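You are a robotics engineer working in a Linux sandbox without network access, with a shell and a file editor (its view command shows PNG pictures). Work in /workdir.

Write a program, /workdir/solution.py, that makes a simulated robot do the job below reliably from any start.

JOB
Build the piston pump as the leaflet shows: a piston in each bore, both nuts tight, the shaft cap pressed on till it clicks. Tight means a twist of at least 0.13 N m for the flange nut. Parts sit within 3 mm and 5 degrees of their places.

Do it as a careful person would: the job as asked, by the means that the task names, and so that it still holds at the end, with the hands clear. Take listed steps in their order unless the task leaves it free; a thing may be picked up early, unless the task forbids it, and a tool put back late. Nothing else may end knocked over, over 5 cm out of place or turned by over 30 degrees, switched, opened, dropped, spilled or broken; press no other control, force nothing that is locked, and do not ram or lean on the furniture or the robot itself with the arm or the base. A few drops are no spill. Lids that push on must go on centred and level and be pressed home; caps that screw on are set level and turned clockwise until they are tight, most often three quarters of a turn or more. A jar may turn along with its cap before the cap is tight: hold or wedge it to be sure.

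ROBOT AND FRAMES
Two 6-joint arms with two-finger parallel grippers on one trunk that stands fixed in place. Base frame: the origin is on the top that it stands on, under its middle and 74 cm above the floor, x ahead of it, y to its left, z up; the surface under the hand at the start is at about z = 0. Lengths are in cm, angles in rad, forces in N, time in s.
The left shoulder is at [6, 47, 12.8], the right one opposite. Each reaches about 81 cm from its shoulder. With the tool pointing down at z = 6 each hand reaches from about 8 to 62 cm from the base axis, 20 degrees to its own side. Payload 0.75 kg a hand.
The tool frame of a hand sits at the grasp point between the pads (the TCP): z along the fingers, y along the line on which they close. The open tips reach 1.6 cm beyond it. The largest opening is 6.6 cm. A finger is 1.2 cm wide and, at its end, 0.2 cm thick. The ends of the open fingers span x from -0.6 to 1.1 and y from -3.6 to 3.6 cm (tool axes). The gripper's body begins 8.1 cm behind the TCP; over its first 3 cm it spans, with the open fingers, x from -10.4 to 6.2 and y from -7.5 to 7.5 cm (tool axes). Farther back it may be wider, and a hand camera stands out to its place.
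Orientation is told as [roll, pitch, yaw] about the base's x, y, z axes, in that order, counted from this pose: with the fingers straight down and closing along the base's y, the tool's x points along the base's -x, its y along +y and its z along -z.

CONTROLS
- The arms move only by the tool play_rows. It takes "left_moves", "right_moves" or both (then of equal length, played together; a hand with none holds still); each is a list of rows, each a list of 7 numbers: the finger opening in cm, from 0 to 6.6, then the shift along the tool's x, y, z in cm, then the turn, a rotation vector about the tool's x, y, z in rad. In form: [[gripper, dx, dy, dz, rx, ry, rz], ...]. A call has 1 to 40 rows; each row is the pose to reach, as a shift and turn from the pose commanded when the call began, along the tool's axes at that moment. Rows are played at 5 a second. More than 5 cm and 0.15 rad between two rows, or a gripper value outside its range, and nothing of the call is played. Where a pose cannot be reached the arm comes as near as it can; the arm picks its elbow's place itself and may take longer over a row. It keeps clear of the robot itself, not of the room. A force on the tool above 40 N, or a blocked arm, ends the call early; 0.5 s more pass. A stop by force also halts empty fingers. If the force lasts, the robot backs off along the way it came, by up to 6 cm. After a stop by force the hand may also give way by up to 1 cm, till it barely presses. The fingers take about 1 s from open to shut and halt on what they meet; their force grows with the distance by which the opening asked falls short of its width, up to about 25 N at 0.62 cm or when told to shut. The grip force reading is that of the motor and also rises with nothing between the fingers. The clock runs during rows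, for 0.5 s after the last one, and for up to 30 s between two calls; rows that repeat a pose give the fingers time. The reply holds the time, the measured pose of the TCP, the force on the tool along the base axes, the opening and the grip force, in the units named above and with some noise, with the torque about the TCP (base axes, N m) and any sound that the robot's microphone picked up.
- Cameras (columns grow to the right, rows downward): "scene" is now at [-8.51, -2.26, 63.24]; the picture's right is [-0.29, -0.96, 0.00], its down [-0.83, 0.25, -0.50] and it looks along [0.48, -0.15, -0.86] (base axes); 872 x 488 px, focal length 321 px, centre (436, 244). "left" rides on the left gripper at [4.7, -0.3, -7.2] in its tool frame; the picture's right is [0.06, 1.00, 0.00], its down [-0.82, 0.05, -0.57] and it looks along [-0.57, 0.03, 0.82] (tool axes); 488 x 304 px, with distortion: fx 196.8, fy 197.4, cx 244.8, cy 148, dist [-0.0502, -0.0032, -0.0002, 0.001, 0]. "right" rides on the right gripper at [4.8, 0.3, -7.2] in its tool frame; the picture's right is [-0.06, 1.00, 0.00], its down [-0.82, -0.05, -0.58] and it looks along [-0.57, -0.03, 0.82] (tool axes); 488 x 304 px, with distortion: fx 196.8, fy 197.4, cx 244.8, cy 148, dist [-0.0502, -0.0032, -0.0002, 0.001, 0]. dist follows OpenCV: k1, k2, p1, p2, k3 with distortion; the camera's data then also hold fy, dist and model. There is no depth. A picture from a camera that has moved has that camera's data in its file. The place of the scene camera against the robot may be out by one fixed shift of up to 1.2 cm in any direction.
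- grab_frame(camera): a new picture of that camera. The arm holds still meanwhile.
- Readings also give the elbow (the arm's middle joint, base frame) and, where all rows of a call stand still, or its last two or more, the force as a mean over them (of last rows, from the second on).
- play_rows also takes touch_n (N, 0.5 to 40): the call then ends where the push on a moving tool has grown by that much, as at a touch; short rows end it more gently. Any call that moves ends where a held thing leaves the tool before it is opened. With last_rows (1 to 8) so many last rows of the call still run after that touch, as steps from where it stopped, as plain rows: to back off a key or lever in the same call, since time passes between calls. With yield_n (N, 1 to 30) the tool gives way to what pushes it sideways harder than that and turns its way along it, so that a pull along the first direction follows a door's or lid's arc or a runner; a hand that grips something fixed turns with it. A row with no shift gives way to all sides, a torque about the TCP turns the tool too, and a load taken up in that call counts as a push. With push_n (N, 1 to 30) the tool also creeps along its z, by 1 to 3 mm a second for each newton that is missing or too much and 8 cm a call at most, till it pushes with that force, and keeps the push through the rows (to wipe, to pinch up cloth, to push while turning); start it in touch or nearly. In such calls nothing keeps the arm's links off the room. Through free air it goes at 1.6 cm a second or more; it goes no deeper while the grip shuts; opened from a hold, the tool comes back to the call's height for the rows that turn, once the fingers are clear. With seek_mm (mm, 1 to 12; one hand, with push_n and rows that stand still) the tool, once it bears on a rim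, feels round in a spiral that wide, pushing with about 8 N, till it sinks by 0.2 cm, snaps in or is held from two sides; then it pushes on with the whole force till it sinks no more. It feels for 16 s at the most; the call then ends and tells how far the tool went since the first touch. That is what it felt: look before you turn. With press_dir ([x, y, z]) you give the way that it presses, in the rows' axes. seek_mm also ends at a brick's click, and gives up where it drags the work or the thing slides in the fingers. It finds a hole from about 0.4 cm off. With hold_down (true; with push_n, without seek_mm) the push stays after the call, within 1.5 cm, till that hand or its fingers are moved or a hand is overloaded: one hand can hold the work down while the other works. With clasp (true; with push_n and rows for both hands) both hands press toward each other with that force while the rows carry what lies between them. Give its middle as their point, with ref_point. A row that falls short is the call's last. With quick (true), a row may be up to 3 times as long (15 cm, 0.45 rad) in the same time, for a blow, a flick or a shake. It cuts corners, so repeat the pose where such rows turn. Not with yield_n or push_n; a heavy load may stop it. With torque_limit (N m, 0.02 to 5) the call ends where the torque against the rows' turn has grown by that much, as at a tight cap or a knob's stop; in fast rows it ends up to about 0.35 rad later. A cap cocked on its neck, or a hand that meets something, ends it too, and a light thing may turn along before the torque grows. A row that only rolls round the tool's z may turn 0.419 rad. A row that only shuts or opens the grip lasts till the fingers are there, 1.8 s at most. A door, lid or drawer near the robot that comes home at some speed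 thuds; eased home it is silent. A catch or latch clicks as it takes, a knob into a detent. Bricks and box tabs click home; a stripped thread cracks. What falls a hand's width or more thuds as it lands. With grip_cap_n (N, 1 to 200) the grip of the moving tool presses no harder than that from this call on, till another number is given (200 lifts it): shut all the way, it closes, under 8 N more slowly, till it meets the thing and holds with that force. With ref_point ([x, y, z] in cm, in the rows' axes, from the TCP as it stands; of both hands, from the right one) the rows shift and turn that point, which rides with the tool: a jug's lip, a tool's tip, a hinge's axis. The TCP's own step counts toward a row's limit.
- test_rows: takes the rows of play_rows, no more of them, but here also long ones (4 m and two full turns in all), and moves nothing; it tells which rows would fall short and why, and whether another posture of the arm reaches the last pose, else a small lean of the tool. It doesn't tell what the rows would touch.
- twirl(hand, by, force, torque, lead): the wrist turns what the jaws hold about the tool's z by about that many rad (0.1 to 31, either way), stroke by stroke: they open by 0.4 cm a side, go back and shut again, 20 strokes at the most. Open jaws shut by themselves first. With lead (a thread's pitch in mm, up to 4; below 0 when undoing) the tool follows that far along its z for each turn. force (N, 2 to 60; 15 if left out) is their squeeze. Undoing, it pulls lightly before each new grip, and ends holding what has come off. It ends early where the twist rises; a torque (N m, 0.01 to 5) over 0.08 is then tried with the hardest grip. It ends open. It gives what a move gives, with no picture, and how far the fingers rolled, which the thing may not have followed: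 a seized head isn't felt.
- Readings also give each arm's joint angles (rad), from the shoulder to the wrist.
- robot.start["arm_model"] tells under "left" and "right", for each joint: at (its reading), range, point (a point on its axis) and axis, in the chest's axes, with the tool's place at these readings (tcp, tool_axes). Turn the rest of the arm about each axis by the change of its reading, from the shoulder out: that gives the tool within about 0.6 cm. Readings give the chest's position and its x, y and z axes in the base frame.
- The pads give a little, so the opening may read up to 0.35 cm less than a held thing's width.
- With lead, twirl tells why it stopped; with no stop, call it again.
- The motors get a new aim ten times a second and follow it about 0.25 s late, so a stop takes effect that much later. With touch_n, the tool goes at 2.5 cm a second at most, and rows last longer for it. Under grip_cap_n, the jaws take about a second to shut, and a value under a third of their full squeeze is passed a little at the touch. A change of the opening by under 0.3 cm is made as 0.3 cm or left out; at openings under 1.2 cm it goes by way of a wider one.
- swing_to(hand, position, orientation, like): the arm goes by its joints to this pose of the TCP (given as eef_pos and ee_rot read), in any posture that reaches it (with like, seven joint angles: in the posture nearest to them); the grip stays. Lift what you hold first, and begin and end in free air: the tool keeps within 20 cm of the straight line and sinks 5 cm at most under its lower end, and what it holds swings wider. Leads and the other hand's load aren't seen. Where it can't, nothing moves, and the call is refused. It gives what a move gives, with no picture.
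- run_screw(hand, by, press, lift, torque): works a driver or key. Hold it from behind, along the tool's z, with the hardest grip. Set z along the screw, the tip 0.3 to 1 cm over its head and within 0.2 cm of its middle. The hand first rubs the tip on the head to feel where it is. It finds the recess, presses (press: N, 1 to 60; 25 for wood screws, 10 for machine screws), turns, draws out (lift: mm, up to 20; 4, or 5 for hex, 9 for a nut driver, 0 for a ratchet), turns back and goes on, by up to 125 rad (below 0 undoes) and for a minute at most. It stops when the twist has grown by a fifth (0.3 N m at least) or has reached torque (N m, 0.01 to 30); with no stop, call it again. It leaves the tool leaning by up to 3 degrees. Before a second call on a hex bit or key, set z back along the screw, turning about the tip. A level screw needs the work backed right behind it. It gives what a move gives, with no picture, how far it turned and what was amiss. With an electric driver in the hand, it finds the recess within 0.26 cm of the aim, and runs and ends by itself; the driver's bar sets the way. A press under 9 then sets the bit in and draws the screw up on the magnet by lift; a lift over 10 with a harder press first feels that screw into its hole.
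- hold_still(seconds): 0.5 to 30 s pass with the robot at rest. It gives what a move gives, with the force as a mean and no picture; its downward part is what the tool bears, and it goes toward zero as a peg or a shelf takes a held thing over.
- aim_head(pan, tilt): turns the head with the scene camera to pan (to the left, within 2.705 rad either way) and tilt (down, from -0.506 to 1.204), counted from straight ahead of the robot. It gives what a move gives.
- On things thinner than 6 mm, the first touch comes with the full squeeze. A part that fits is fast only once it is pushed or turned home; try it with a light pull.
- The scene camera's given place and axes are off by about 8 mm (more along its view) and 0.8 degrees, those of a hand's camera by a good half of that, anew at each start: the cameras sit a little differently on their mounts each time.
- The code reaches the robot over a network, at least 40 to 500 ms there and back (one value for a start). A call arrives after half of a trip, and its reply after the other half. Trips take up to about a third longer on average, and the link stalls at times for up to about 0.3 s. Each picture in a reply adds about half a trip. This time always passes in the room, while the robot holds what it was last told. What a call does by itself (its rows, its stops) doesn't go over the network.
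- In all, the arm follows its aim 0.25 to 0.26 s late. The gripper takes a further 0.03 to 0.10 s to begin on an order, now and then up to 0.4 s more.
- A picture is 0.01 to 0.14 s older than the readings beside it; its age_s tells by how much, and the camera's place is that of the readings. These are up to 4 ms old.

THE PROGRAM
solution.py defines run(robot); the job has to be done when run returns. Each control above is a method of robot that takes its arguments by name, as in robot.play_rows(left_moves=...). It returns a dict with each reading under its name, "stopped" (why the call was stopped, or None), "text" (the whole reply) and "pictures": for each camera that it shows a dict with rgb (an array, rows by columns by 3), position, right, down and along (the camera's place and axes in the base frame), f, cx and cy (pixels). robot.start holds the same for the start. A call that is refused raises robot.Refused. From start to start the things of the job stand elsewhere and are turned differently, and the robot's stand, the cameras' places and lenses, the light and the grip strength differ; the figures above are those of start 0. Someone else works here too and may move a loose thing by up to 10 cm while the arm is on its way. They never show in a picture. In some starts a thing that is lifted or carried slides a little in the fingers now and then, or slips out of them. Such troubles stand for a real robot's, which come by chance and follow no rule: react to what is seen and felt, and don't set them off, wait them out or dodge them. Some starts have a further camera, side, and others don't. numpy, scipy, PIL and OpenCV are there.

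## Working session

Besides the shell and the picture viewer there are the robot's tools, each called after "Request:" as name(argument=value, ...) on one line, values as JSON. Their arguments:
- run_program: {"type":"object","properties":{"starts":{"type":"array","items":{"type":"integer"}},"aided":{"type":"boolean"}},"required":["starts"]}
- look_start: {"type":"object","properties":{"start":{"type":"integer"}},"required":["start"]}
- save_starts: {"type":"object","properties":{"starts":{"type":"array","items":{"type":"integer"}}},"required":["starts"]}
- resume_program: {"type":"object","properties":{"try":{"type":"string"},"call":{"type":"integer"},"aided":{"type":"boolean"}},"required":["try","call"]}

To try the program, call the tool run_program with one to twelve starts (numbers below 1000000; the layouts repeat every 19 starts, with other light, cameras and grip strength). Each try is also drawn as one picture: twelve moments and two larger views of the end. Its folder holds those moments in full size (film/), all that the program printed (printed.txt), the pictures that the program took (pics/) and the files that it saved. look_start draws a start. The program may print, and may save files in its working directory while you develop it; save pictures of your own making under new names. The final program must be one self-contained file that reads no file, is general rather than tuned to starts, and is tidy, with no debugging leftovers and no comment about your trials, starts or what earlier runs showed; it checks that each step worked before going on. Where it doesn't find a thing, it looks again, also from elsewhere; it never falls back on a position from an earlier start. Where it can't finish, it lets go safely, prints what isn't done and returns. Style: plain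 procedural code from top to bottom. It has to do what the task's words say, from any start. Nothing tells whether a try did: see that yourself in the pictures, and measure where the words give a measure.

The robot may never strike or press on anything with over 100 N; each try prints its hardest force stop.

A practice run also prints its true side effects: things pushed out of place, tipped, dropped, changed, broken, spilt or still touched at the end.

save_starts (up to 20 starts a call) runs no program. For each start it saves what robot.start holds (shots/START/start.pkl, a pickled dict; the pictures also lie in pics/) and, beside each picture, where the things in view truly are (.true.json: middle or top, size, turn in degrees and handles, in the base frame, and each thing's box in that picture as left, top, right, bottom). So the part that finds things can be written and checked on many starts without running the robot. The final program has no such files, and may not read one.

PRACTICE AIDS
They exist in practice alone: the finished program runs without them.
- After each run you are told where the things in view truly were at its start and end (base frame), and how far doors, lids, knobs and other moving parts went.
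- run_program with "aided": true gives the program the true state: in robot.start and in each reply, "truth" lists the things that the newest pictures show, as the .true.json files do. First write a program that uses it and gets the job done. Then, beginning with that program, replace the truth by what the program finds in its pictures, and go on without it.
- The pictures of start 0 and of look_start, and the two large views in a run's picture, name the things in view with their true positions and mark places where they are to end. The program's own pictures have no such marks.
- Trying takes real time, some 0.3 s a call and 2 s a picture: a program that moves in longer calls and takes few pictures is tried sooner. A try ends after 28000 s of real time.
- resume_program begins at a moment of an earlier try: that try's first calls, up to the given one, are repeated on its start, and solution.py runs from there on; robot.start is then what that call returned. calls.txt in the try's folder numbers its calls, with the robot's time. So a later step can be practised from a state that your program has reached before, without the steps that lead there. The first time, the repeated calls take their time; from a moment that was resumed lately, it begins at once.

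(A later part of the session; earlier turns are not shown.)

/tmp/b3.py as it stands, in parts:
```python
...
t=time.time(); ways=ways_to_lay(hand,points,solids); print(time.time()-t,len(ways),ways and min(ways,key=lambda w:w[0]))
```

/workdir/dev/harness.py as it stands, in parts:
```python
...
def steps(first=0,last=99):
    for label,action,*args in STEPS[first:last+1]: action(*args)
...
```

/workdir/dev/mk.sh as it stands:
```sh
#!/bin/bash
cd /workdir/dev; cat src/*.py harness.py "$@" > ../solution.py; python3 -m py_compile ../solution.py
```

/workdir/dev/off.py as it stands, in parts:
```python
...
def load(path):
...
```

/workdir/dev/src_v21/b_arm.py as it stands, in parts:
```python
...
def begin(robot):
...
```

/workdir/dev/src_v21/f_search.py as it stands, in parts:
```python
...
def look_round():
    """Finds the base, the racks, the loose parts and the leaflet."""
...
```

View /tmp/m1.png

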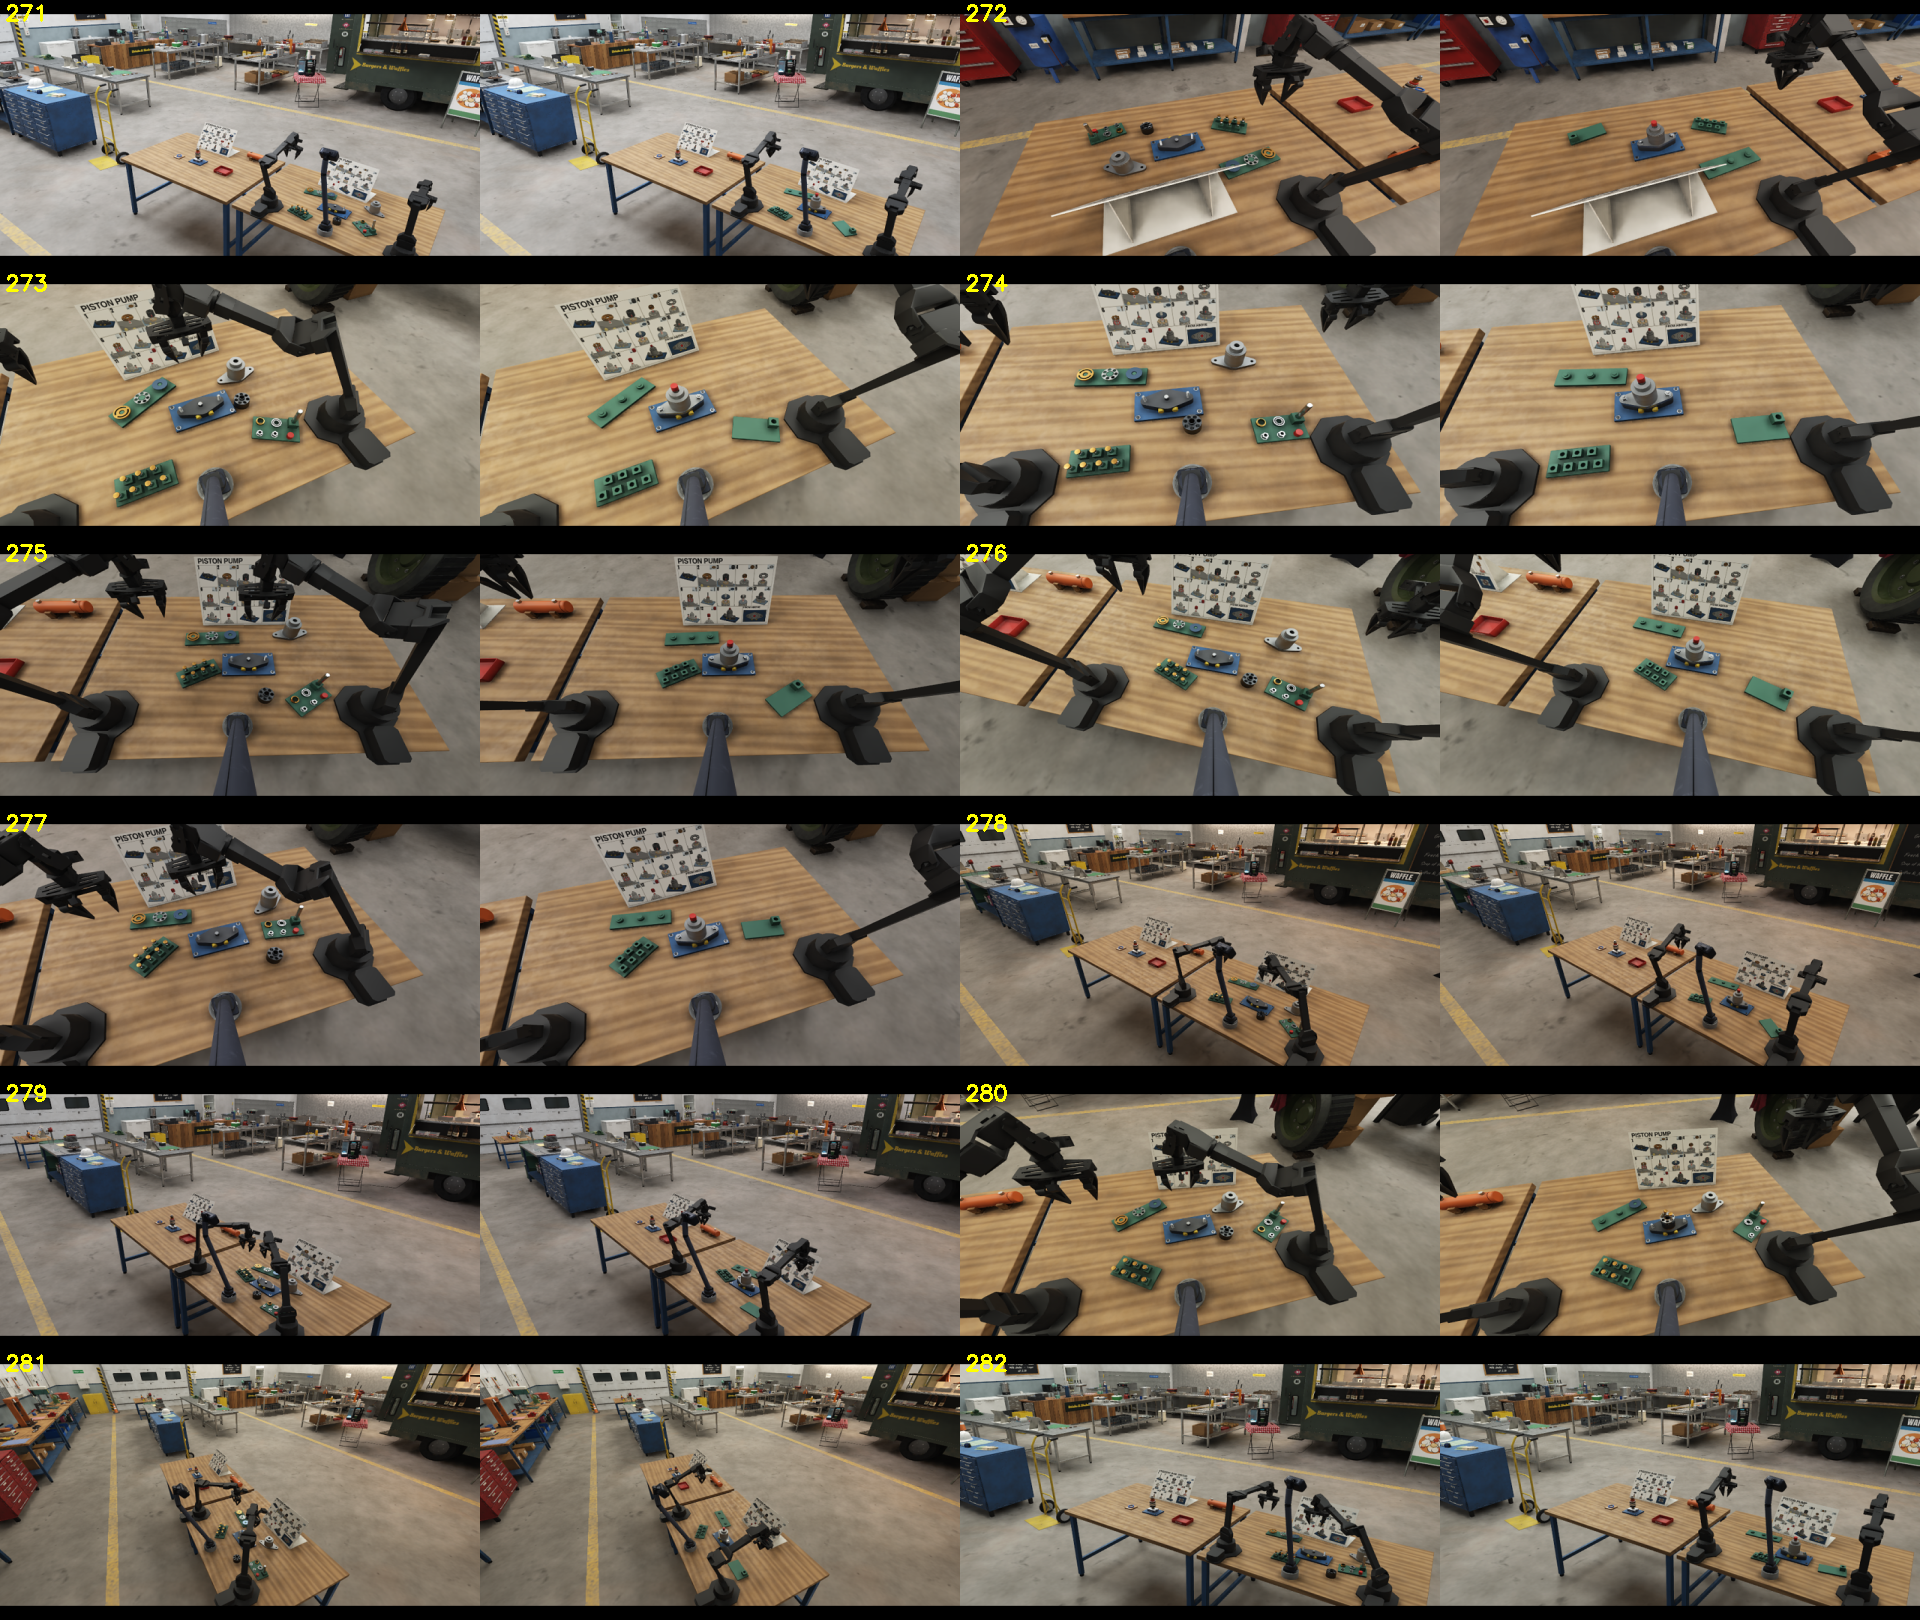

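```bash
cd /workdir; cat > /tmp/a1.py <<'EOF'
import cv2,glob,sys,numpy as np
r='/workdir/runs/095_start280/pics/'
ns=[137,140,145,160,162,167,169,174,176,181,183,185]
fs=sorted(glob.glob(r+'*.png')); fs=[f for f in fs if int(f.split('/')[-1][:3]) in ns]
ims=[]
for f in fs:
    im=cv2.imread(f); im=cv2.resize(im[30:270,84:404],None,fx=2,fy=2,interpolation=cv2.INTER_CUBIC); cv2.putText(im,f.split('/')[-1],(5,20),0,0.7,(0,255,255),2); ims.append(im)
ims+=[0*ims[0]]*(-len(ims)%3)
cv2.imwrite('/tmp/a1.png',np.vstack([np.hstack(ims[k:k+3]) for k in range(0,len(ims),3)]))
EOF
python3 /tmp/a1.py; ls runs/095_start280/pics/*.png | tail -32 | xargs -n1 basename | tr '\n' ' '; cat dev/src/c_vision.py
```

```text
151_left.png 153_left.png 158_left.png 160_left.png 162_left.png 167_left.png 169_left.png 174_left.png 176_left.png 181_left.png 183_left.png 185_left.png 191_left.png 193_left.png 195_left.png 197_left.png 203_right.png 207_right.png 210_right.png 212_right.png 216_right.png 218_right.png 221_right.png 225_right.png 227_right.png 229_right.png 234_right.png 236_right.png 238_right.png 243_right.png 245_right.png 247_right.png # ---------------------------------------------------------------- fitting edge models to pictures

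BORDER = np.array([26, 16])
RANDOM = np.random.default_rng(0)


def has_toppled(name):
    return not BODIES[name]['parent'] and is_lying(BODIES[name]['pose'])


def shape_of(name):
    if kind_of(name) in SLIM and has_toppled(name):
        return SLIM[kind_of(name)]
    if kind_of(name) in SHAPES:
        return SHAPES[kind_of(name)]
    return fingers(ARMS[BODIES[name]['parent']]['width']) if name.endswith('fingers') else []


def solids_of(names, origin):
    """The faces of these bodies' solids, in the frame whose pose is given."""
    found = [np.zeros((0, FACES, 4))]
    for name in names:
        faces = np.array(pieces_of(shape_of(name), 'solid')).reshape(-1, FACES, 4)
        pose = inv(origin) @ pose_of(name)
        normals = faces[..., :3] @ pose[:3, :3].T
        found.append(np.dstack([normals, faces[..., 3] + normals @ pose[:3, 3]]))
    return np.concatenate(found)


def hidden(points, eye, solids, skip, grow):
    """Which points the solids hide from the eye. Each line of sight starts a little way off its point."""
    sight = eye - points
    start = points + skip * sight / norm(sight, axis=1, keepdims=True)
    normals = solids[..., :3].reshape(-1, 3).T.astype(np.float32)
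    outside = start.astype(np.float32) @ normals - (solids[..., 3].ravel() + grow).astype(np.float32)
    rate = sight.astype(np.float32) @ normals
    crossing = (-outside / np.where(np.abs(rate) < 1e-6, 1e-6, rate)).reshape(len(points), -1, FACES)
    entering = (rate <= -1e-6).reshape(crossing.shape)
    return (np.where(entering, crossing, 0).max(2, initial=0) < np.where(entering, 1, crossing).min(2, initial=1)).any(1)


def edges_of(name, eye):
    """A body's edges as points with tangents, its outlines as seen from the eye included (all in its own frame)."""
    shape, lying = shape_of(name), has_toppled(name)
    edges = pieces_of(shape, 'edge')
    for x, y, radius, bottom, top in pieces_of(shape, 'wall'):
        facing = np.arctan2(eye[1] - y, eye[0] - x)
        spread = np.arccos(radius / max(radius, np.hypot(eye[0] - x, eye[1] - y)))
        for angle in (facing + spread, facing - spread) if spread > 0.3 and (lying or top - bottom > 0.8) else ():
            foot = np.add((x, y), polar(radius, angle))
            edges += pieces_of(line((*foot, bottom), (*foot, top), 0.12 if lying else 0.4), 'edge')
    return np.vstack(edges)


def children(name):
    return [other for other, body in BODIES.items() if body['parent'] == name]


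def project(view, points):
    return points[..., :2] / np.maximum(points[..., 2:], 1.0) * view['focal'] + view['centre']


def sample(image, pixels, how=cv2.INTER_LINEAR):
    if not pixels.size:
        return np.zeros(pixels.shape[:2] + image.shape[2:])
    return cv2.remap(image, pixels.astype(np.float32), None, how, borderMode=cv2.BORDER_CONSTANT)


def visible_edges(view, name):
    """The edges of a body, and for a rack those of its parts, that the picture should show; and their share of all."""
    origin = pose_of(name)
    camera = inv(origin) @ pose_of(view['camera'])
    group = [name] + (children(name) if name in RACKS else [])
    edges = []
    for member in group:
        pose = inv(origin) @ pose_of(member)
        edges.append(carried(pose, edges_of(member, (inv(pose) @ camera)[:3, 3])))
    edges = np.vstack(edges)
    if not name.endswith('fingers'):
        edges = edges[~hidden(edges[:, :3], camera[:3, 3], solids_of(group, origin), 0.08, -0.01)]
    total = len(edges)
    points = moved(inv(camera), edges[:, :3])
    edges = edges[(points[:, 2] > 2) & (sample(view['valid'], project(view, points)[None])[0] > 0.99)]
    others = solids_of([other for other in BODIES if other not in group], origin)
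    if len(edges):
        edges = edges[~hidden(edges[:, :3], camera[:3, 3], others, 0.35, 0.1)]
    return edges, len(edges) / max(total, 1)


def linearised(view, edges, pose):
    """The edges' pixels and unit normals, and how the pixels move with the body's pose."""
    points = moved(pose, edges[:, :3])
    scale = view['focal'][:, None] / points[:, 2, None, None]
    by_point = scale * np.concatenate([np.tile(np.eye(2), (len(points), 1, 1)), -points[:, :2, None] / points[:, 2:, None]], 2)
    by_shift = by_point @ pose[:3, :3]
    along = (by_shift @ edges[:, 3:, None])[..., 0]
    normals = np.c_[-along[:, 1], along[:, 0]] / (norm(along, axis=1, keepdims=True) + 1e-9)
    return project(view, points), normals, np.concatenate([by_shift, np.cross(edges[:, None, :3], by_shift)], 2)


def doubled(normals):
    return np.stack([normals[..., 0] ** 2 - normals[..., 1] ** 2, 2 * normals[..., 0] * normals[..., 1]], -1)


def edge_field(view, blur):
    if blur not in view['fields']:
        view['fields'][blur] = cv2.GaussianBlur(view['fields'][0], (0, 0), blur)
    return view['fields'][blur]


def likely_poses(view, edges, pose, cov):
    """Samples poses from the prior and narrows them down to those whose edges fall on edges of the picture."""
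    edges = edges[::1 + len(edges) // 220]
    _, normals, motion = linearised(view, edges, pose)
    stiffness = np.einsum('nki,nkj->ij', motion, motion) / len(edges)
    reach = np.sqrt(np.trace(stiffness @ cov))
    if reach < 0.8:
        return [pose]
    prior, weights = inv(cov), doubled(normals)
    trials = RANDOM.standard_normal((int(np.clip(reach * 150, 300, 2000)), 6)) @ np.linalg.cholesky(cov).T * 1.3
    blurs = [blur for blur in (4, 2.5, 1.5, 0.8) if blur < max(0.9, reach / 2.5)] + [0.8]
    for blur in blurs:
        points = edges[:, :3] + trials[:, None, :3] + np.cross(trials[:, None, 3:], edges[:, :3])
        scores = (sample(edge_field(view, blur), project(view, moved(pose, points))) * weights).mean((1, 2))
        scores -= 0.0008 * np.einsum('ki,ij,kj->k', trials, prior, trials)
        best = []
        for trial in trials[np.argsort(-scores)[:200]]:
            gaps = np.array(best).reshape(-1, 6) - trial
            if len(best) < 16 and np.all(np.einsum('ki,ij,kj->k', gaps, stiffness, gaps) > (0.6 + blur / 2) ** 2):
                best.append(trial)
        step = np.linalg.cholesky(inv(3 * prior + 4 * stiffness / blur ** 2))
        trials = np.vstack([best, np.repeat(best, 30, 0) + RANDOM.standard_normal((len(best) * 30, 6)) @ step.T])
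    return [pose] + [pose @ frame(trial[:3], trial[3:]) for trial in best[:4]]


def nearest_edges(view, pixels, normals, window):
    """How far along its normal each point finds an edge of the picture, and how clear that edge is."""
    steps = np.arange(-window - 1, window + 1.01, 0.5)
    strip = sample(view['image'], pixels[:, None] + normals[:, None] * steps[:, None], cv2.INTER_CUBIC)
    slope, steps = norm(strip[:, 2:] - strip[:, :-2], axis=2), steps[2:-2]
    before, middle, after = slope[:, :-2], slope[:, 1:-1], slope[:, 2:]
    merit = (middle >= before) * (middle > after) * np.sqrt(middle) * np.exp(-0.75 * (steps / window) ** 2)
    pick = np.arange(len(pixels)), merit.argmax(1)
    bend = np.minimum(before[pick] - 2 * middle[pick] + after[pick], -1e-6)
    offsets = steps[pick[1]] + np.clip(0.25 * (before[pick] - after[pick]) / bend, -0.25, 0.25)
    agreement = (sample(view['fields'][0], (pixels + normals * offsets[:, None])[None])[0] * doubled(normals)).sum(1)
    return offsets, (merit[pick] > 0) * np.clip(1.6 * agreement - 0.1, 0, 1)


def refined(view, edges, pose, prior_pose, cov):
    """Pulls a pose onto the picture's edges. Gives its merit, the share of edges found, the pose and its covariance."""
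    prior = inv(cov)
    worth = min(1, 50 / len(edges)) / 0.3 ** 2
    for window in (3, 2.5, 2, 2, 1.5):
        pixels, normals, motion = linearised(view, edges, pose)
        offsets, clarity = nearest_edges(view, pixels, normals, window)
        slopes = np.einsum('nk,nki->ni', normals, motion)
        away, step = twist(inv(prior_pose) @ pose), np.zeros(6)
        for _ in range(3):
            weights = worth * clarity / (1 + ((offsets - slopes @ step) / (0.35 * window)) ** 2)
            known = prior + slopes.T @ (slopes * weights[:, None])
            step = np.linalg.solve(known, slopes.T @ (weights * offsets) - prior @ away)
        pose = pose @ frame(step[:3], step[3:])
    support = np.mean(clarity * np.exp(-((offsets - slopes @ step) / 0.9) ** 2))
    return support - 0.002 * (away + step) @ prior @ (away + step), support, pose, inv(known)


def best_fit(view, name, search=None):
    """Fits one body. The search for it spans the filter's doubt, or at most the given one."""
    edges, share = visible_edges(view, name)
    if len(edges) < 12:
        return {'merit': 0.0, 'support': 0.0, 'share': 0.0}
    pose, _, cov = relative(name, view['camera'])
    span = cov if search is None else inv(inv(cov) + np.diag(np.array(search) ** -2.0))
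    fits = [refined(view, edges, guess, pose, cov) for guess in likely_poses(view, edges, pose, span)]
    return dict(zip(('merit', 'support', 'pose', 'cov'), max(fits, key=lambda found: found[0])), share=share, count=len(edges))


def fit(view, name, least=0.45, search=None):
    """Fits one body and, if enough of its edges are there, takes the result into the filter."""
    found = best_fit(view, name, search)
    if found['merit'] >= least:
        take_in(name, view['camera'], found['pose'], found['cov'])
    return found['merit'] >= least


def evidence(view):
    """How far a picture bears out the whole scene: edges that are there count for it, and missing ones against it."""
    total = 0
    for name, body in BODIES.items():
        known = kind_of(name) in SHAPES and name != 'leaflet' and body['parent'] not in RACKS
        edges = visible_edges(view, name)[0] if known else []
        if len(edges):
            pixels, normals, _ = linearised(view, edges, inv(pose_of(view['camera'])) @ pose_of(name))
            offsets, clarity = nearest_edges(view, pixels, normals, 1.5)
            total += np.sum(clarity * np.exp(-(offsets / 0.9) ** 2) - 0.3)
    return total


def evidence_with(view, name, found):
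    """The evidence with a body at a fitted pose. A body gains nothing here by borrowing the edges of another."""
    body = BODIES[name]
    pose, body['pose'] = body['pose'], inv(pose_of(body['parent'])) @ pose_of(view['camera']) @ found['pose']
    total, body['pose'] = evidence(view), pose
    return total


def track(view, name, *shifts):
    """Fits a body that may have shifted in one of these ways. It has, if that explains the picture clearly better."""
    found, cov = best_fit(view, name), STATE['cov']
    kept = cov
    for shift in shifts:
        STATE['cov'] = cov.copy()
        loosen(name, shift)
        shifted = best_fit(view, name)
        if shifted['merit'] > max(found['merit'] + 0.07, 0.45):
            margin = 0.08 * found['count'] * (found['merit'] >= 0.4)
            if evidence_with(view, name, shifted) > evidence_with(view, name, found) + margin:
                found, kept = shifted, STATE['cov']
    STATE['cov'] = kept
    if found['merit'] >= 0.4:
        take_in(name, view['camera'], found['pose'], found['cov'])
    return found['merit'] >= 0.4


def note_posture(hand, picture):
    """Takes the arm's posture from its camera's stated place. That differs from the tool's readings by one shift in
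    the room and one on the mount, which are fitted to all the pictures so far."""
    arm, axes = ARMS[hand], np.transpose([picture['right'], picture['down'], picture['along']])
    terms, equations = np.c_[np.eye(3), axes], arm['shift equations']
    equations += terms.T @ np.c_[terms, picture['position'] - (links(hand, arm['q'])[0] @ MOUNTS[hand])[:3, 3]]
    position = picture['position'] - terms @ np.linalg.solve(equations[:, :6], equations[:, 6])
    arm['q'] = joints_for(hand, frame(position, Rotation.from_matrix(axes).as_rotvec()) @ inv(MOUNTS[hand]))


def view_of(hand, picture):
    """Undistorts a hand camera's picture and works out its edge directions."""
    note_posture(hand, picture)
    lens = np.array([[picture['f'], 0, picture['cx']], [0, picture.get('fy', picture['f']), picture['cy']], [0, 0, 1]])
    pinhole = lens.copy()
    pinhole[:2, 2] += BORDER
    rgb = np.asarray(picture['rgb'], np.float32)
    size = tuple((rgb.shape[1::-1] + 2 * BORDER).tolist())
    source = cv2.initUndistortRectifyMap(lens, np.array(picture.get('dist', np.zeros(5))), None, pinhole, size, cv2.CV_32FC2)[0]
    valid = cv2.erode(sample(np.ones(rgb.shape[:2], np.float32), source), np.ones((7, 7)))
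    image = cv2.GaussianBlur(cv2.remap(rgb, source, None, cv2.INTER_CUBIC, borderMode=cv2.BORDER_REPLICATE), (0, 0), 0.55)
    evened = 255 * (np.maximum(cv2.GaussianBlur(image, (0, 0), 0.5) + 12, 0) / 255) ** 0.7
    across, down = cv2.Sobel(evened, -1, 1, 0) / 8, cv2.Sobel(evened, -1, 0, 1) / 8
    field = np.dstack([(across ** 2 - down ** 2).sum(2), (2 * across * down).sum(2)])
    field *= (valid / ((across ** 2 + down ** 2).sum(2) + 6.0 ** 2))[..., None]
    return {'hand': hand, 'camera': hand + ' camera', 'q': ARMS[hand]['q'], 'image': image, 'valid': valid,
            'fields': {0: field}, 'focal': np.diag(pinhole)[:2], 'centre': pinhole[:2, 2]}


def look(hand):
    return view_of(hand, STATE['robot'].grab_frame(camera=hand)['pictures'][hand])
```

View /tmp/a1.png

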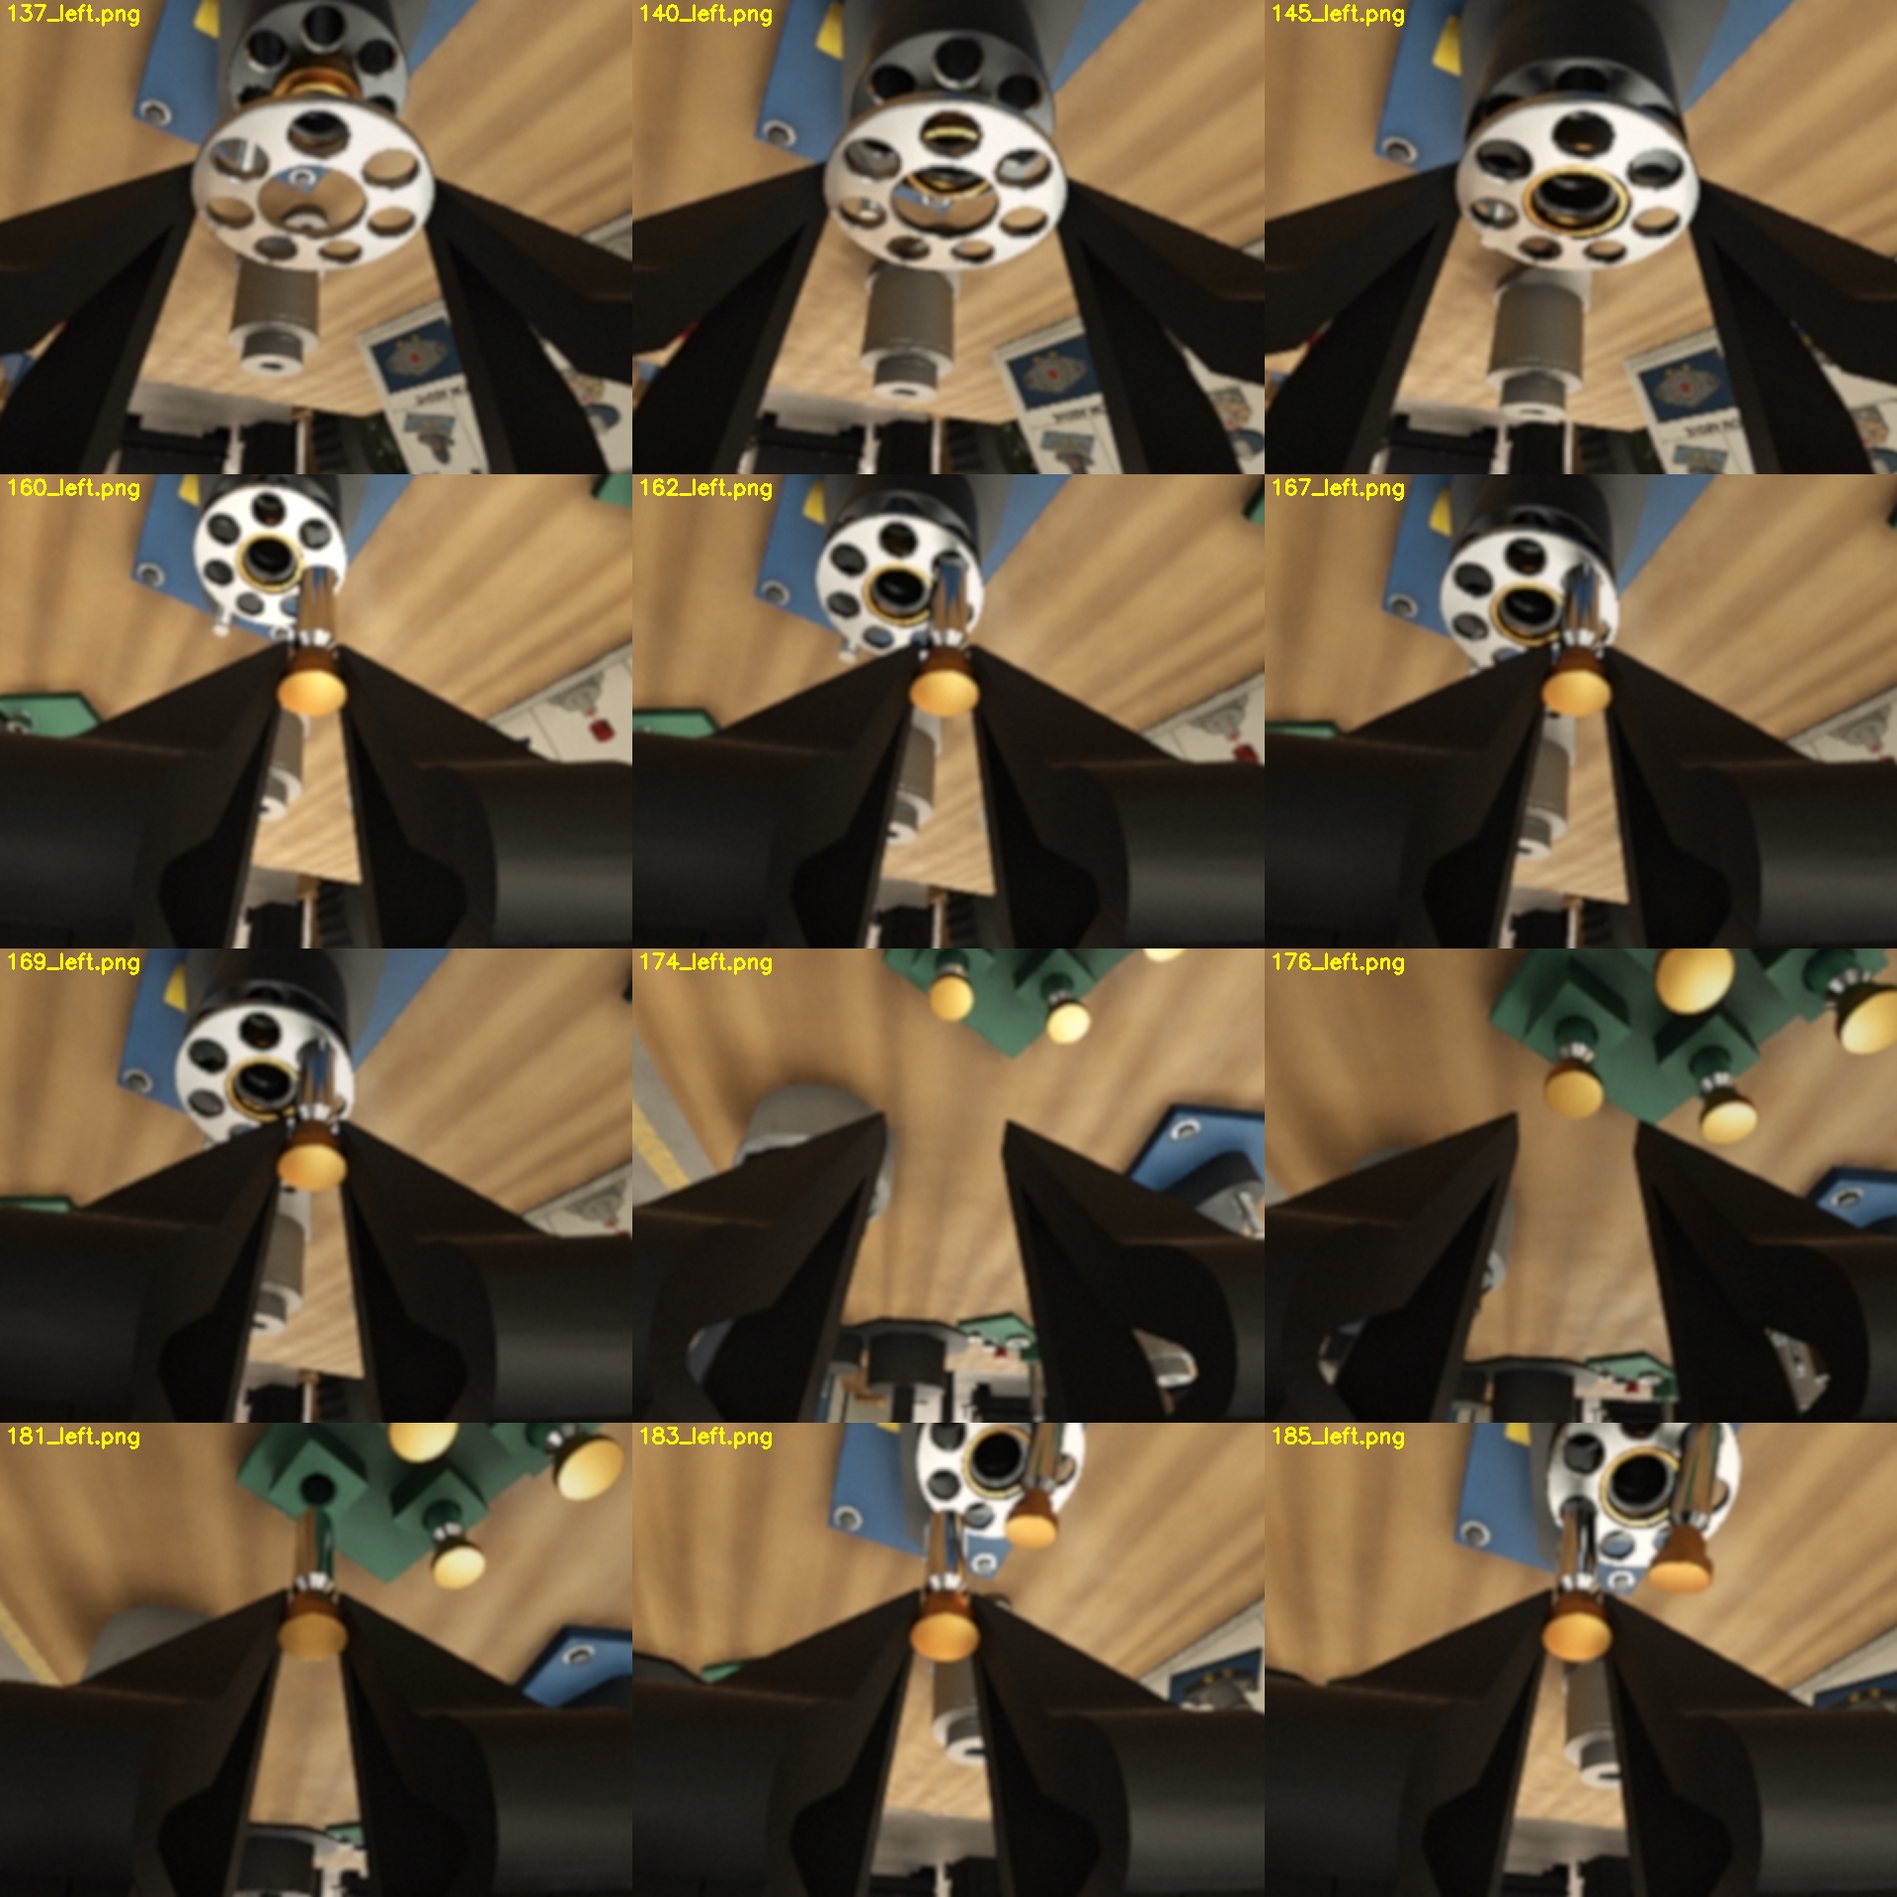

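```bash
cd /workdir; sed -i 's/^ns=.*/ns=[197,203,207,210,212,216]/; s/im\[30:270,84:404\]/im[0:240,84:404]/' /tmp/a1.py; python3 /tmp/a1.py; cd dev; cat > p25.py <<'EOF'
def main(robot):
    begin(robot); look_round(); steps(0,4)
EOF
./mk.sh p25.py
```

```text
(no output)
```

View /tmp/a1.png

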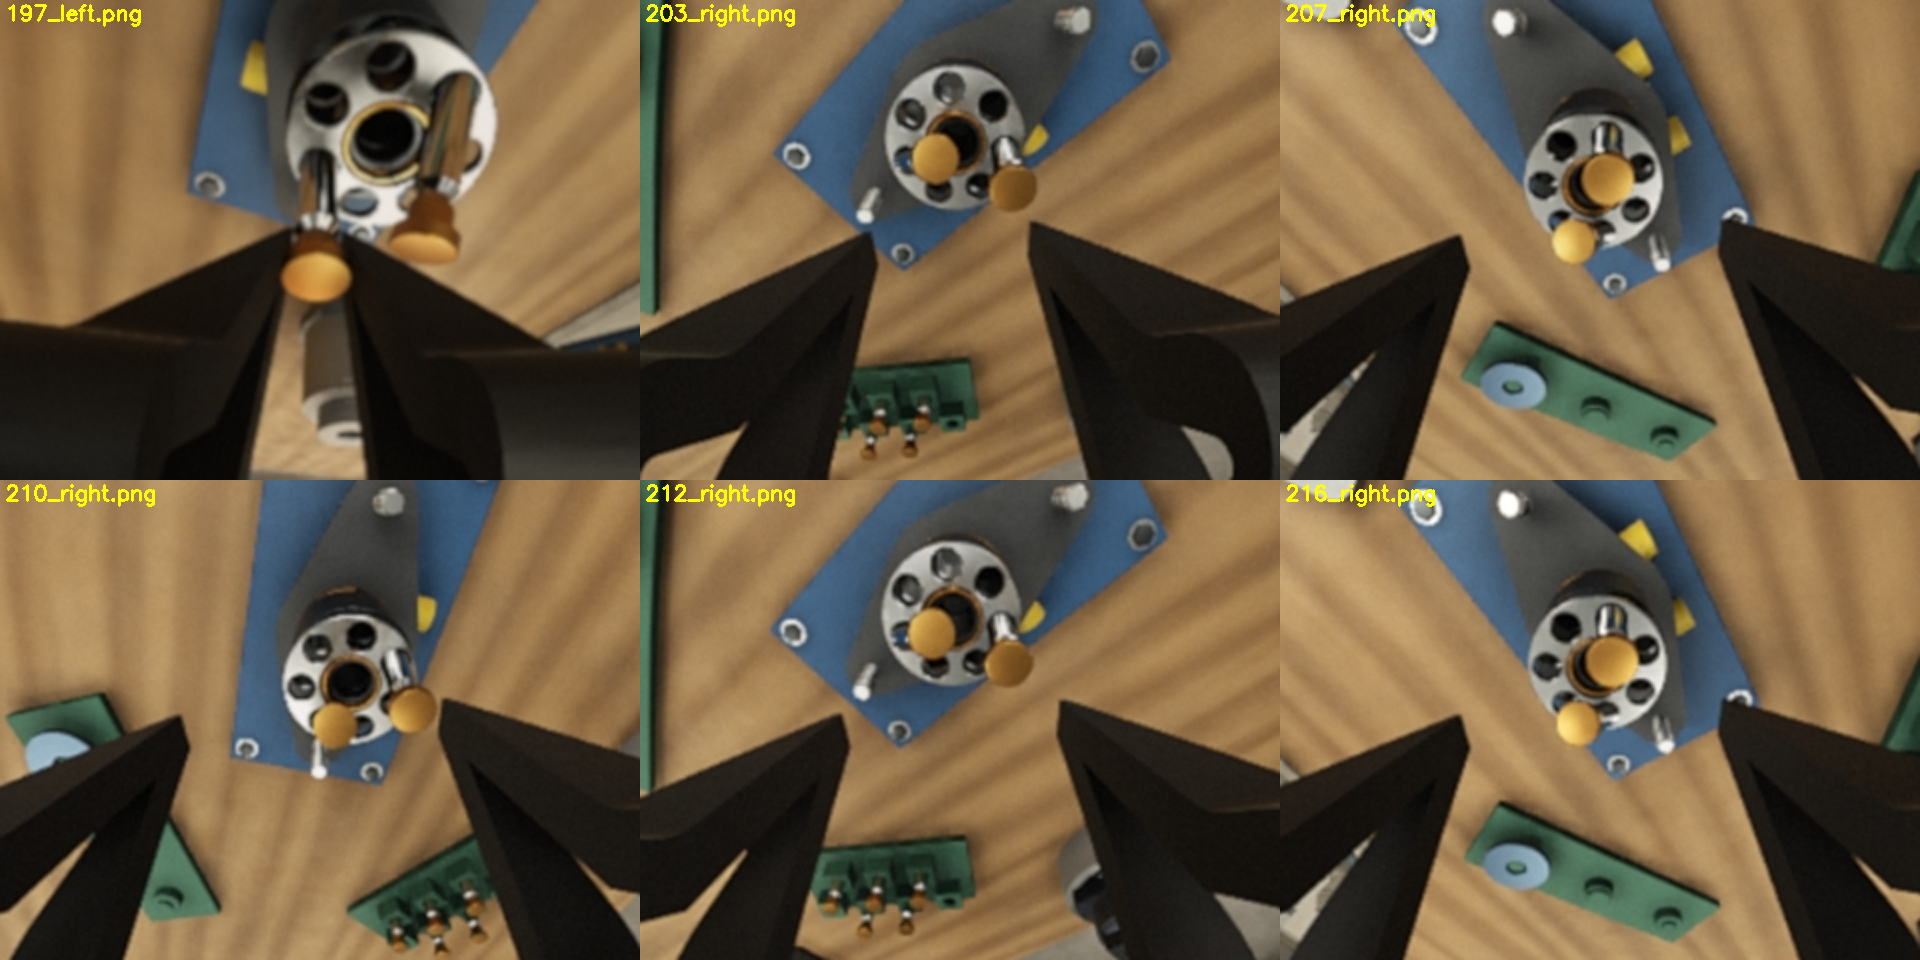

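Request:
run_program(starts=[280], aided=true)

```text
start 280: the program ran to its end; ended at 324 s after 192 calls; force stops 0; side effects: none; picture: runs/096_start280/film.png
truly, at the start (base frame, cm): valve plate middle [39.0, 23.7, 2.7], turned -66.0 degrees; cylinder barrel middle [21.6, -19.7, 2.5], turned -105.0 degrees; guide collar middle [19.9, -35.0, 1.9], turned -56.0 degrees; retainer plate middle [42.4, 16.0, 2.6], turned -66.0 degrees; piston middle [14.4, 24.0, 3.6], turned -123.0 degrees; piston middle [12.2, 20.7, 3.6], turned -123.0 degrees; piston middle [10.0, 17.3, 3.6], turned -123.0 degrees; piston middle [7.8, 14.0, 3.6], turned -123.0 degrees; piston middle [16.6, 20.2, 3.6], turned -123.0 degrees; piston middle [14.4, 16.8, 3.6], turned -123.0 degrees; piston middle [12.3, 13.5, 3.6], turned -123.0 degrees; drive shaft middle [26.1, -44.1, 6.6], turned -56.0 degrees; thrust plate middle [45.9, 8.2, 2.7], turned -66.0 degrees; shaft bearing middle [22.8, -39.6, 1.8], turned -56.0 degrees; pump housing middle [37.4, -26.1, 4.9], turned -81.0 degrees; flange nut middle [16.0, -37.6, 1.9], turned -56.0 degrees
truly, at the end (base frame, cm): valve plate middle [28.5, -5.0, 4.3], turned -90.0 degrees; cylinder barrel middle [28.5, -5.0, 7.1], turned -39.0 degrees; guide collar middle [28.6, -5.0, 9.3], turned -38.0 degrees; retainer plate middle [28.5, -5.0, 9.8], turned -90.0 degrees; piston middle [27.6, -3.1, 8.1], turned -95.0 degrees; piston middle [12.2, 20.7, 3.6], turned -123.0 degrees; piston middle [10.0, 17.4, 3.6], turned -123.0 degrees; piston middle [28.5, -7.0, 8.1], turned -101.0 degrees; piston middle [16.6, 20.2, 3.6], turned -123.0 degrees; piston middle [14.4, 16.8, 3.6], turned -123.0 degrees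; piston middle [12.2, 13.5, 3.6], turned -123.0 degrees; drive shaft middle [26.1, -44.1, 6.6], turned -56.0 degrees; thrust plate middle [45.9, 8.2, 2.7], turned -66.0 degrees; shaft bearing middle [22.8, -39.6, 1.8], turned -56.0 degrees; pump housing middle [37.4, -26.1, 4.9], turned -81.0 degrees; flange nut middle [15.9, -37.6, 1.9], turned -56.0 degrees
The barrel has to be found again.
32 FOUND shaft rack None [ 22.08 -40.45   0.     0.     0.    -0.97]
61 MISHAP barrel ['carry', 'take', 'check_place'] [ 22.29 -19.27  -0.01]
65 FOUND barrel None [ 30.12 -22.67  -0.01  -0.     0.     0.87]
192 END OK
```

```bash
cd /workdir; cp dev/final_v21.py solution.py; cat > /tmp/a2.py <<'EOF'
import cv2,glob,sys,json,numpy as np
ims=[]
for r in sorted(glob.glob('/workdir/runs/%s_*'%sys.argv[1])):
    s=int(r.split('start')[-1]); L=s%19
    cs={6:[(46.5,-10)],18:[(18.7,-2.6)]}.get(L,[(28.5,-5),(28.5,5)])
    fs=sorted(glob.glob(r+'/pics/*t.json'),key=lambda f:int(f.split('/')[-1].split('_')[0])); best=(0,None)
    for f in fs[int(len(fs)*.4):int(len(fs)*.9)]:
        j=json.load(open(f)); R=np.array([j['right'],j['down'],j['along']]); p=np.array(j['position']); im=None
        for c in cs:
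            q=R@(np.array([*c,10.45])-p)
            if not 8<q[2]<24: continue
            u=q[:2]/q[2]*j['f']+(j['cx'],j['cy']); h=int(4.6/q[2]*j['f'])
            if not(60<u[0]<420 and h*.6<u[1]<170): continue
            if im is None: im=cv2.copyMakeBorder(cv2.imread(f[:-4]+'png'),150,150,150,150,0)
            cr=cv2.resize(im[int(u[1])+150-h:int(u[1])+150+h,int(u[0])+150-h:int(u[0])+150+h],(440,440),interpolation=cv2.INTER_CUBIC)
            x=cr.astype(float); y=((x[...,2]-x[...,0])/(x[...,2]+x[...,0]+20)>0.25)&(x[...,2]>110)
            a=np.linspace(0,2*np.pi,84,endpoint=False); sc=0
            for dx in range(-40,41,10):
                for dy in range(-40,41,10):
                    P=(np.c_[c[0]+2.05*np.cos(a),c[1]+2.05*np.sin(a),0*a+10.45]-p)@R.T; U=((P[:,:2]/P[:,2:]*j['f']+(j['cx'],j['cy'])-u)/h*220+220+(dx,dy)).astype(int).clip(0,439)
                    sc=max(sc,abs((y[U[:,1],U[:,0]]*np.exp(7j*a)).mean()))
            if sc>best[0]: best=(sc,cr,f.split('/')[-1])
    if best[1] is None: continue
    cv2.putText(best[1],'%d %s'%(s,best[2][:-5]),(5,20),0,0.7,(0,255,255),2); ims.append(best[1])
ims+=[0*ims[0]]*(-len(ims)%4)
cv2.imwrite('/tmp/a2.png',np.vstack([np.hstack(ims[k:k+4]) for k in range(0,len(ims),4)]))
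EOF
time python3 /tmp/a2.py 095; sed -n 1,12p dev/src/d_find.py; grep -n "def places_of" -A5 dev/src/*.py; grep -n "checkpoint" runs/096_start280/trace.txt; grep -n "def ckload" -A12 dev/lib.py; cat dev/p22.py | cut -c1-300
```

```text
# ---------------------------------------------------------------- finding things

ON_TABLE = (5, 5, 0.02, 0.001, 0.001, 0.3)
IN_RACK = (0.05, 0.05, 0.02, 0.005, 0.005, 0.05)
SEATED = (0.06, 0.06, 0.03, 0.015, 0.015, 0.2)
GUIDED = (0.06, 0.06, 0.25, 0.012, 0.012, 0.2)
PERCHED = (0.08, 0.08, 0.15, 0.07, 0.07, 0.2)
WEDGED = (0.1, 0.1, 0.1, 0.25, 0.25, 0.01)
NUDGED = np.array([0.5, 0.5, 0.02, 0.003, 0.003, 0.08])
PAINTED = {'base': ('blue', 22, 12), 'plate rack': ('green', 25, 8), 'piston rack': ('green', 17, 8.4),
           'shaft rack': ('green', 16, 9)}
HUES = {'green': (80, 185), 'blue': (195, 240)}
dev/src/d_find.py:149:def places_of(names):
dev/src/d_find.py-150-    return [pose_of(name)[:3, 3] for name in names if name in BODIES]
dev/src/d_find.py-151-
dev/src/d_find.py-152-
dev/src/d_find.py-153-def is_near(point, places, distance):
dev/src/d_find.py-154-    return any(norm(place[:2] - point[:2]) < distance for place in places)
102:== checkpoint survey call 32 t 56.2 cpu 11
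164:== checkpoint s0 call 56 t 93.4 cpu 14
179:== checkpoint mishap61 call 61 t 106.3 cpu 15
249:== checkpoint s1 call 87 t 148.4 cpu 18
311:== checkpoint s2 call 107 t 178.4 cpu 20
373:== checkpoint s3 call 127 t 217.0 cpu 22
561:== checkpoint s4 call 192 t 323.7 cpu 29
563:== checkpoint end call 192 t 323.7 cpu 29
33:def ckload(run,tag):
34-    a,b,s=pickle.loads(pickle.load(open('/workdir/runs/%s/ck.pkl'%run,'rb'))[tag][1])
35-    for D,d in((ARMS,a),(BODIES,b),(STATE,s)): D.clear(); D.update(d)
36-def picture(f):
37-    p=json.load(open(f[:-4]+'.json')); p['rgb']=cv2.imread(f)[...,::-1]; p['position']=np.array(p['position']); return p
38-def file_view(f):
39-    h='left' if 'left' in f else 'right'; p=picture(f); ax=np.transpose([p['right'],p['down'],p['along']])
40-    q=joints_for(h,frame(p['position'],Rotation.from_matrix(ax).as_rotvec())@inv(MOUNTS[h]))
41-    let_drift(h,np.exp(-0.002-norm(q-ARMS[h]['q'])/0.5)); ARMS[h]['q']=q
42-    return view_of(h,p)
43-def pics(run): return sorted((f for f in glob.glob('/workdir/runs/%s/pics/*.png'%run) if 'left' in f or 'right' in f),key=lambda f:int(f.split('/')[-1].split('_')[0]))
def main(robot):
    begin(robot); hand='right'; out=[]
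    travel(hand, tool_pose(ARMS[hand]['shoulder']*(1,1,0)+(16,14,18),0.7))
    get_in_step(hand)
    back=inv(links(hand,ARMS[hand]['command'])[0]); sh=ARMS[hand]['shoulder']*(1,1,0)
    first=True
    for bearing in (0.7,1.3):
      for tilt in (0,0.3,0.6) if bearing<1 else (0,):
        for spin in np.arange(-2.7,2.8,0.45):
            res=[]
            for r in (11,13,15,17,19,22):
                tool=tool_pose(sh+(*polar(r,bearing),3.0),bearing+spin,tilt)
                q=joints_for(hand,tool)
                if not in_range(q,0.03): res.append('-'); continue
                mid=links(hand,(q+ARMS[hand]['command'])/2)[0]
                rep=robot.test_rows(right_moves=[[2.8,*twist(back@p).tolist()] for p in (mid,raised(tool,6),tool)])
                t=rep['text']
                if first: _p(t); first=False
                body='body' in t
                gap=clearance(moved(tool,hull_points(2.8)),obstacles()[1:])
                res.append(('B' if body else 'x' if 'short' in t and 'row 3' in t else 'o')+'%.1f'%gap)
                out.append((bearing,tilt,spin,r,t))
            _p(bearing,tilt,'%.2f'%spin,' '.join(res))
    _pk.dump(out,open('keep.pkl','wb'))
real	0m13.224s
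user	0m6.920s
sys	0m0.710s
```

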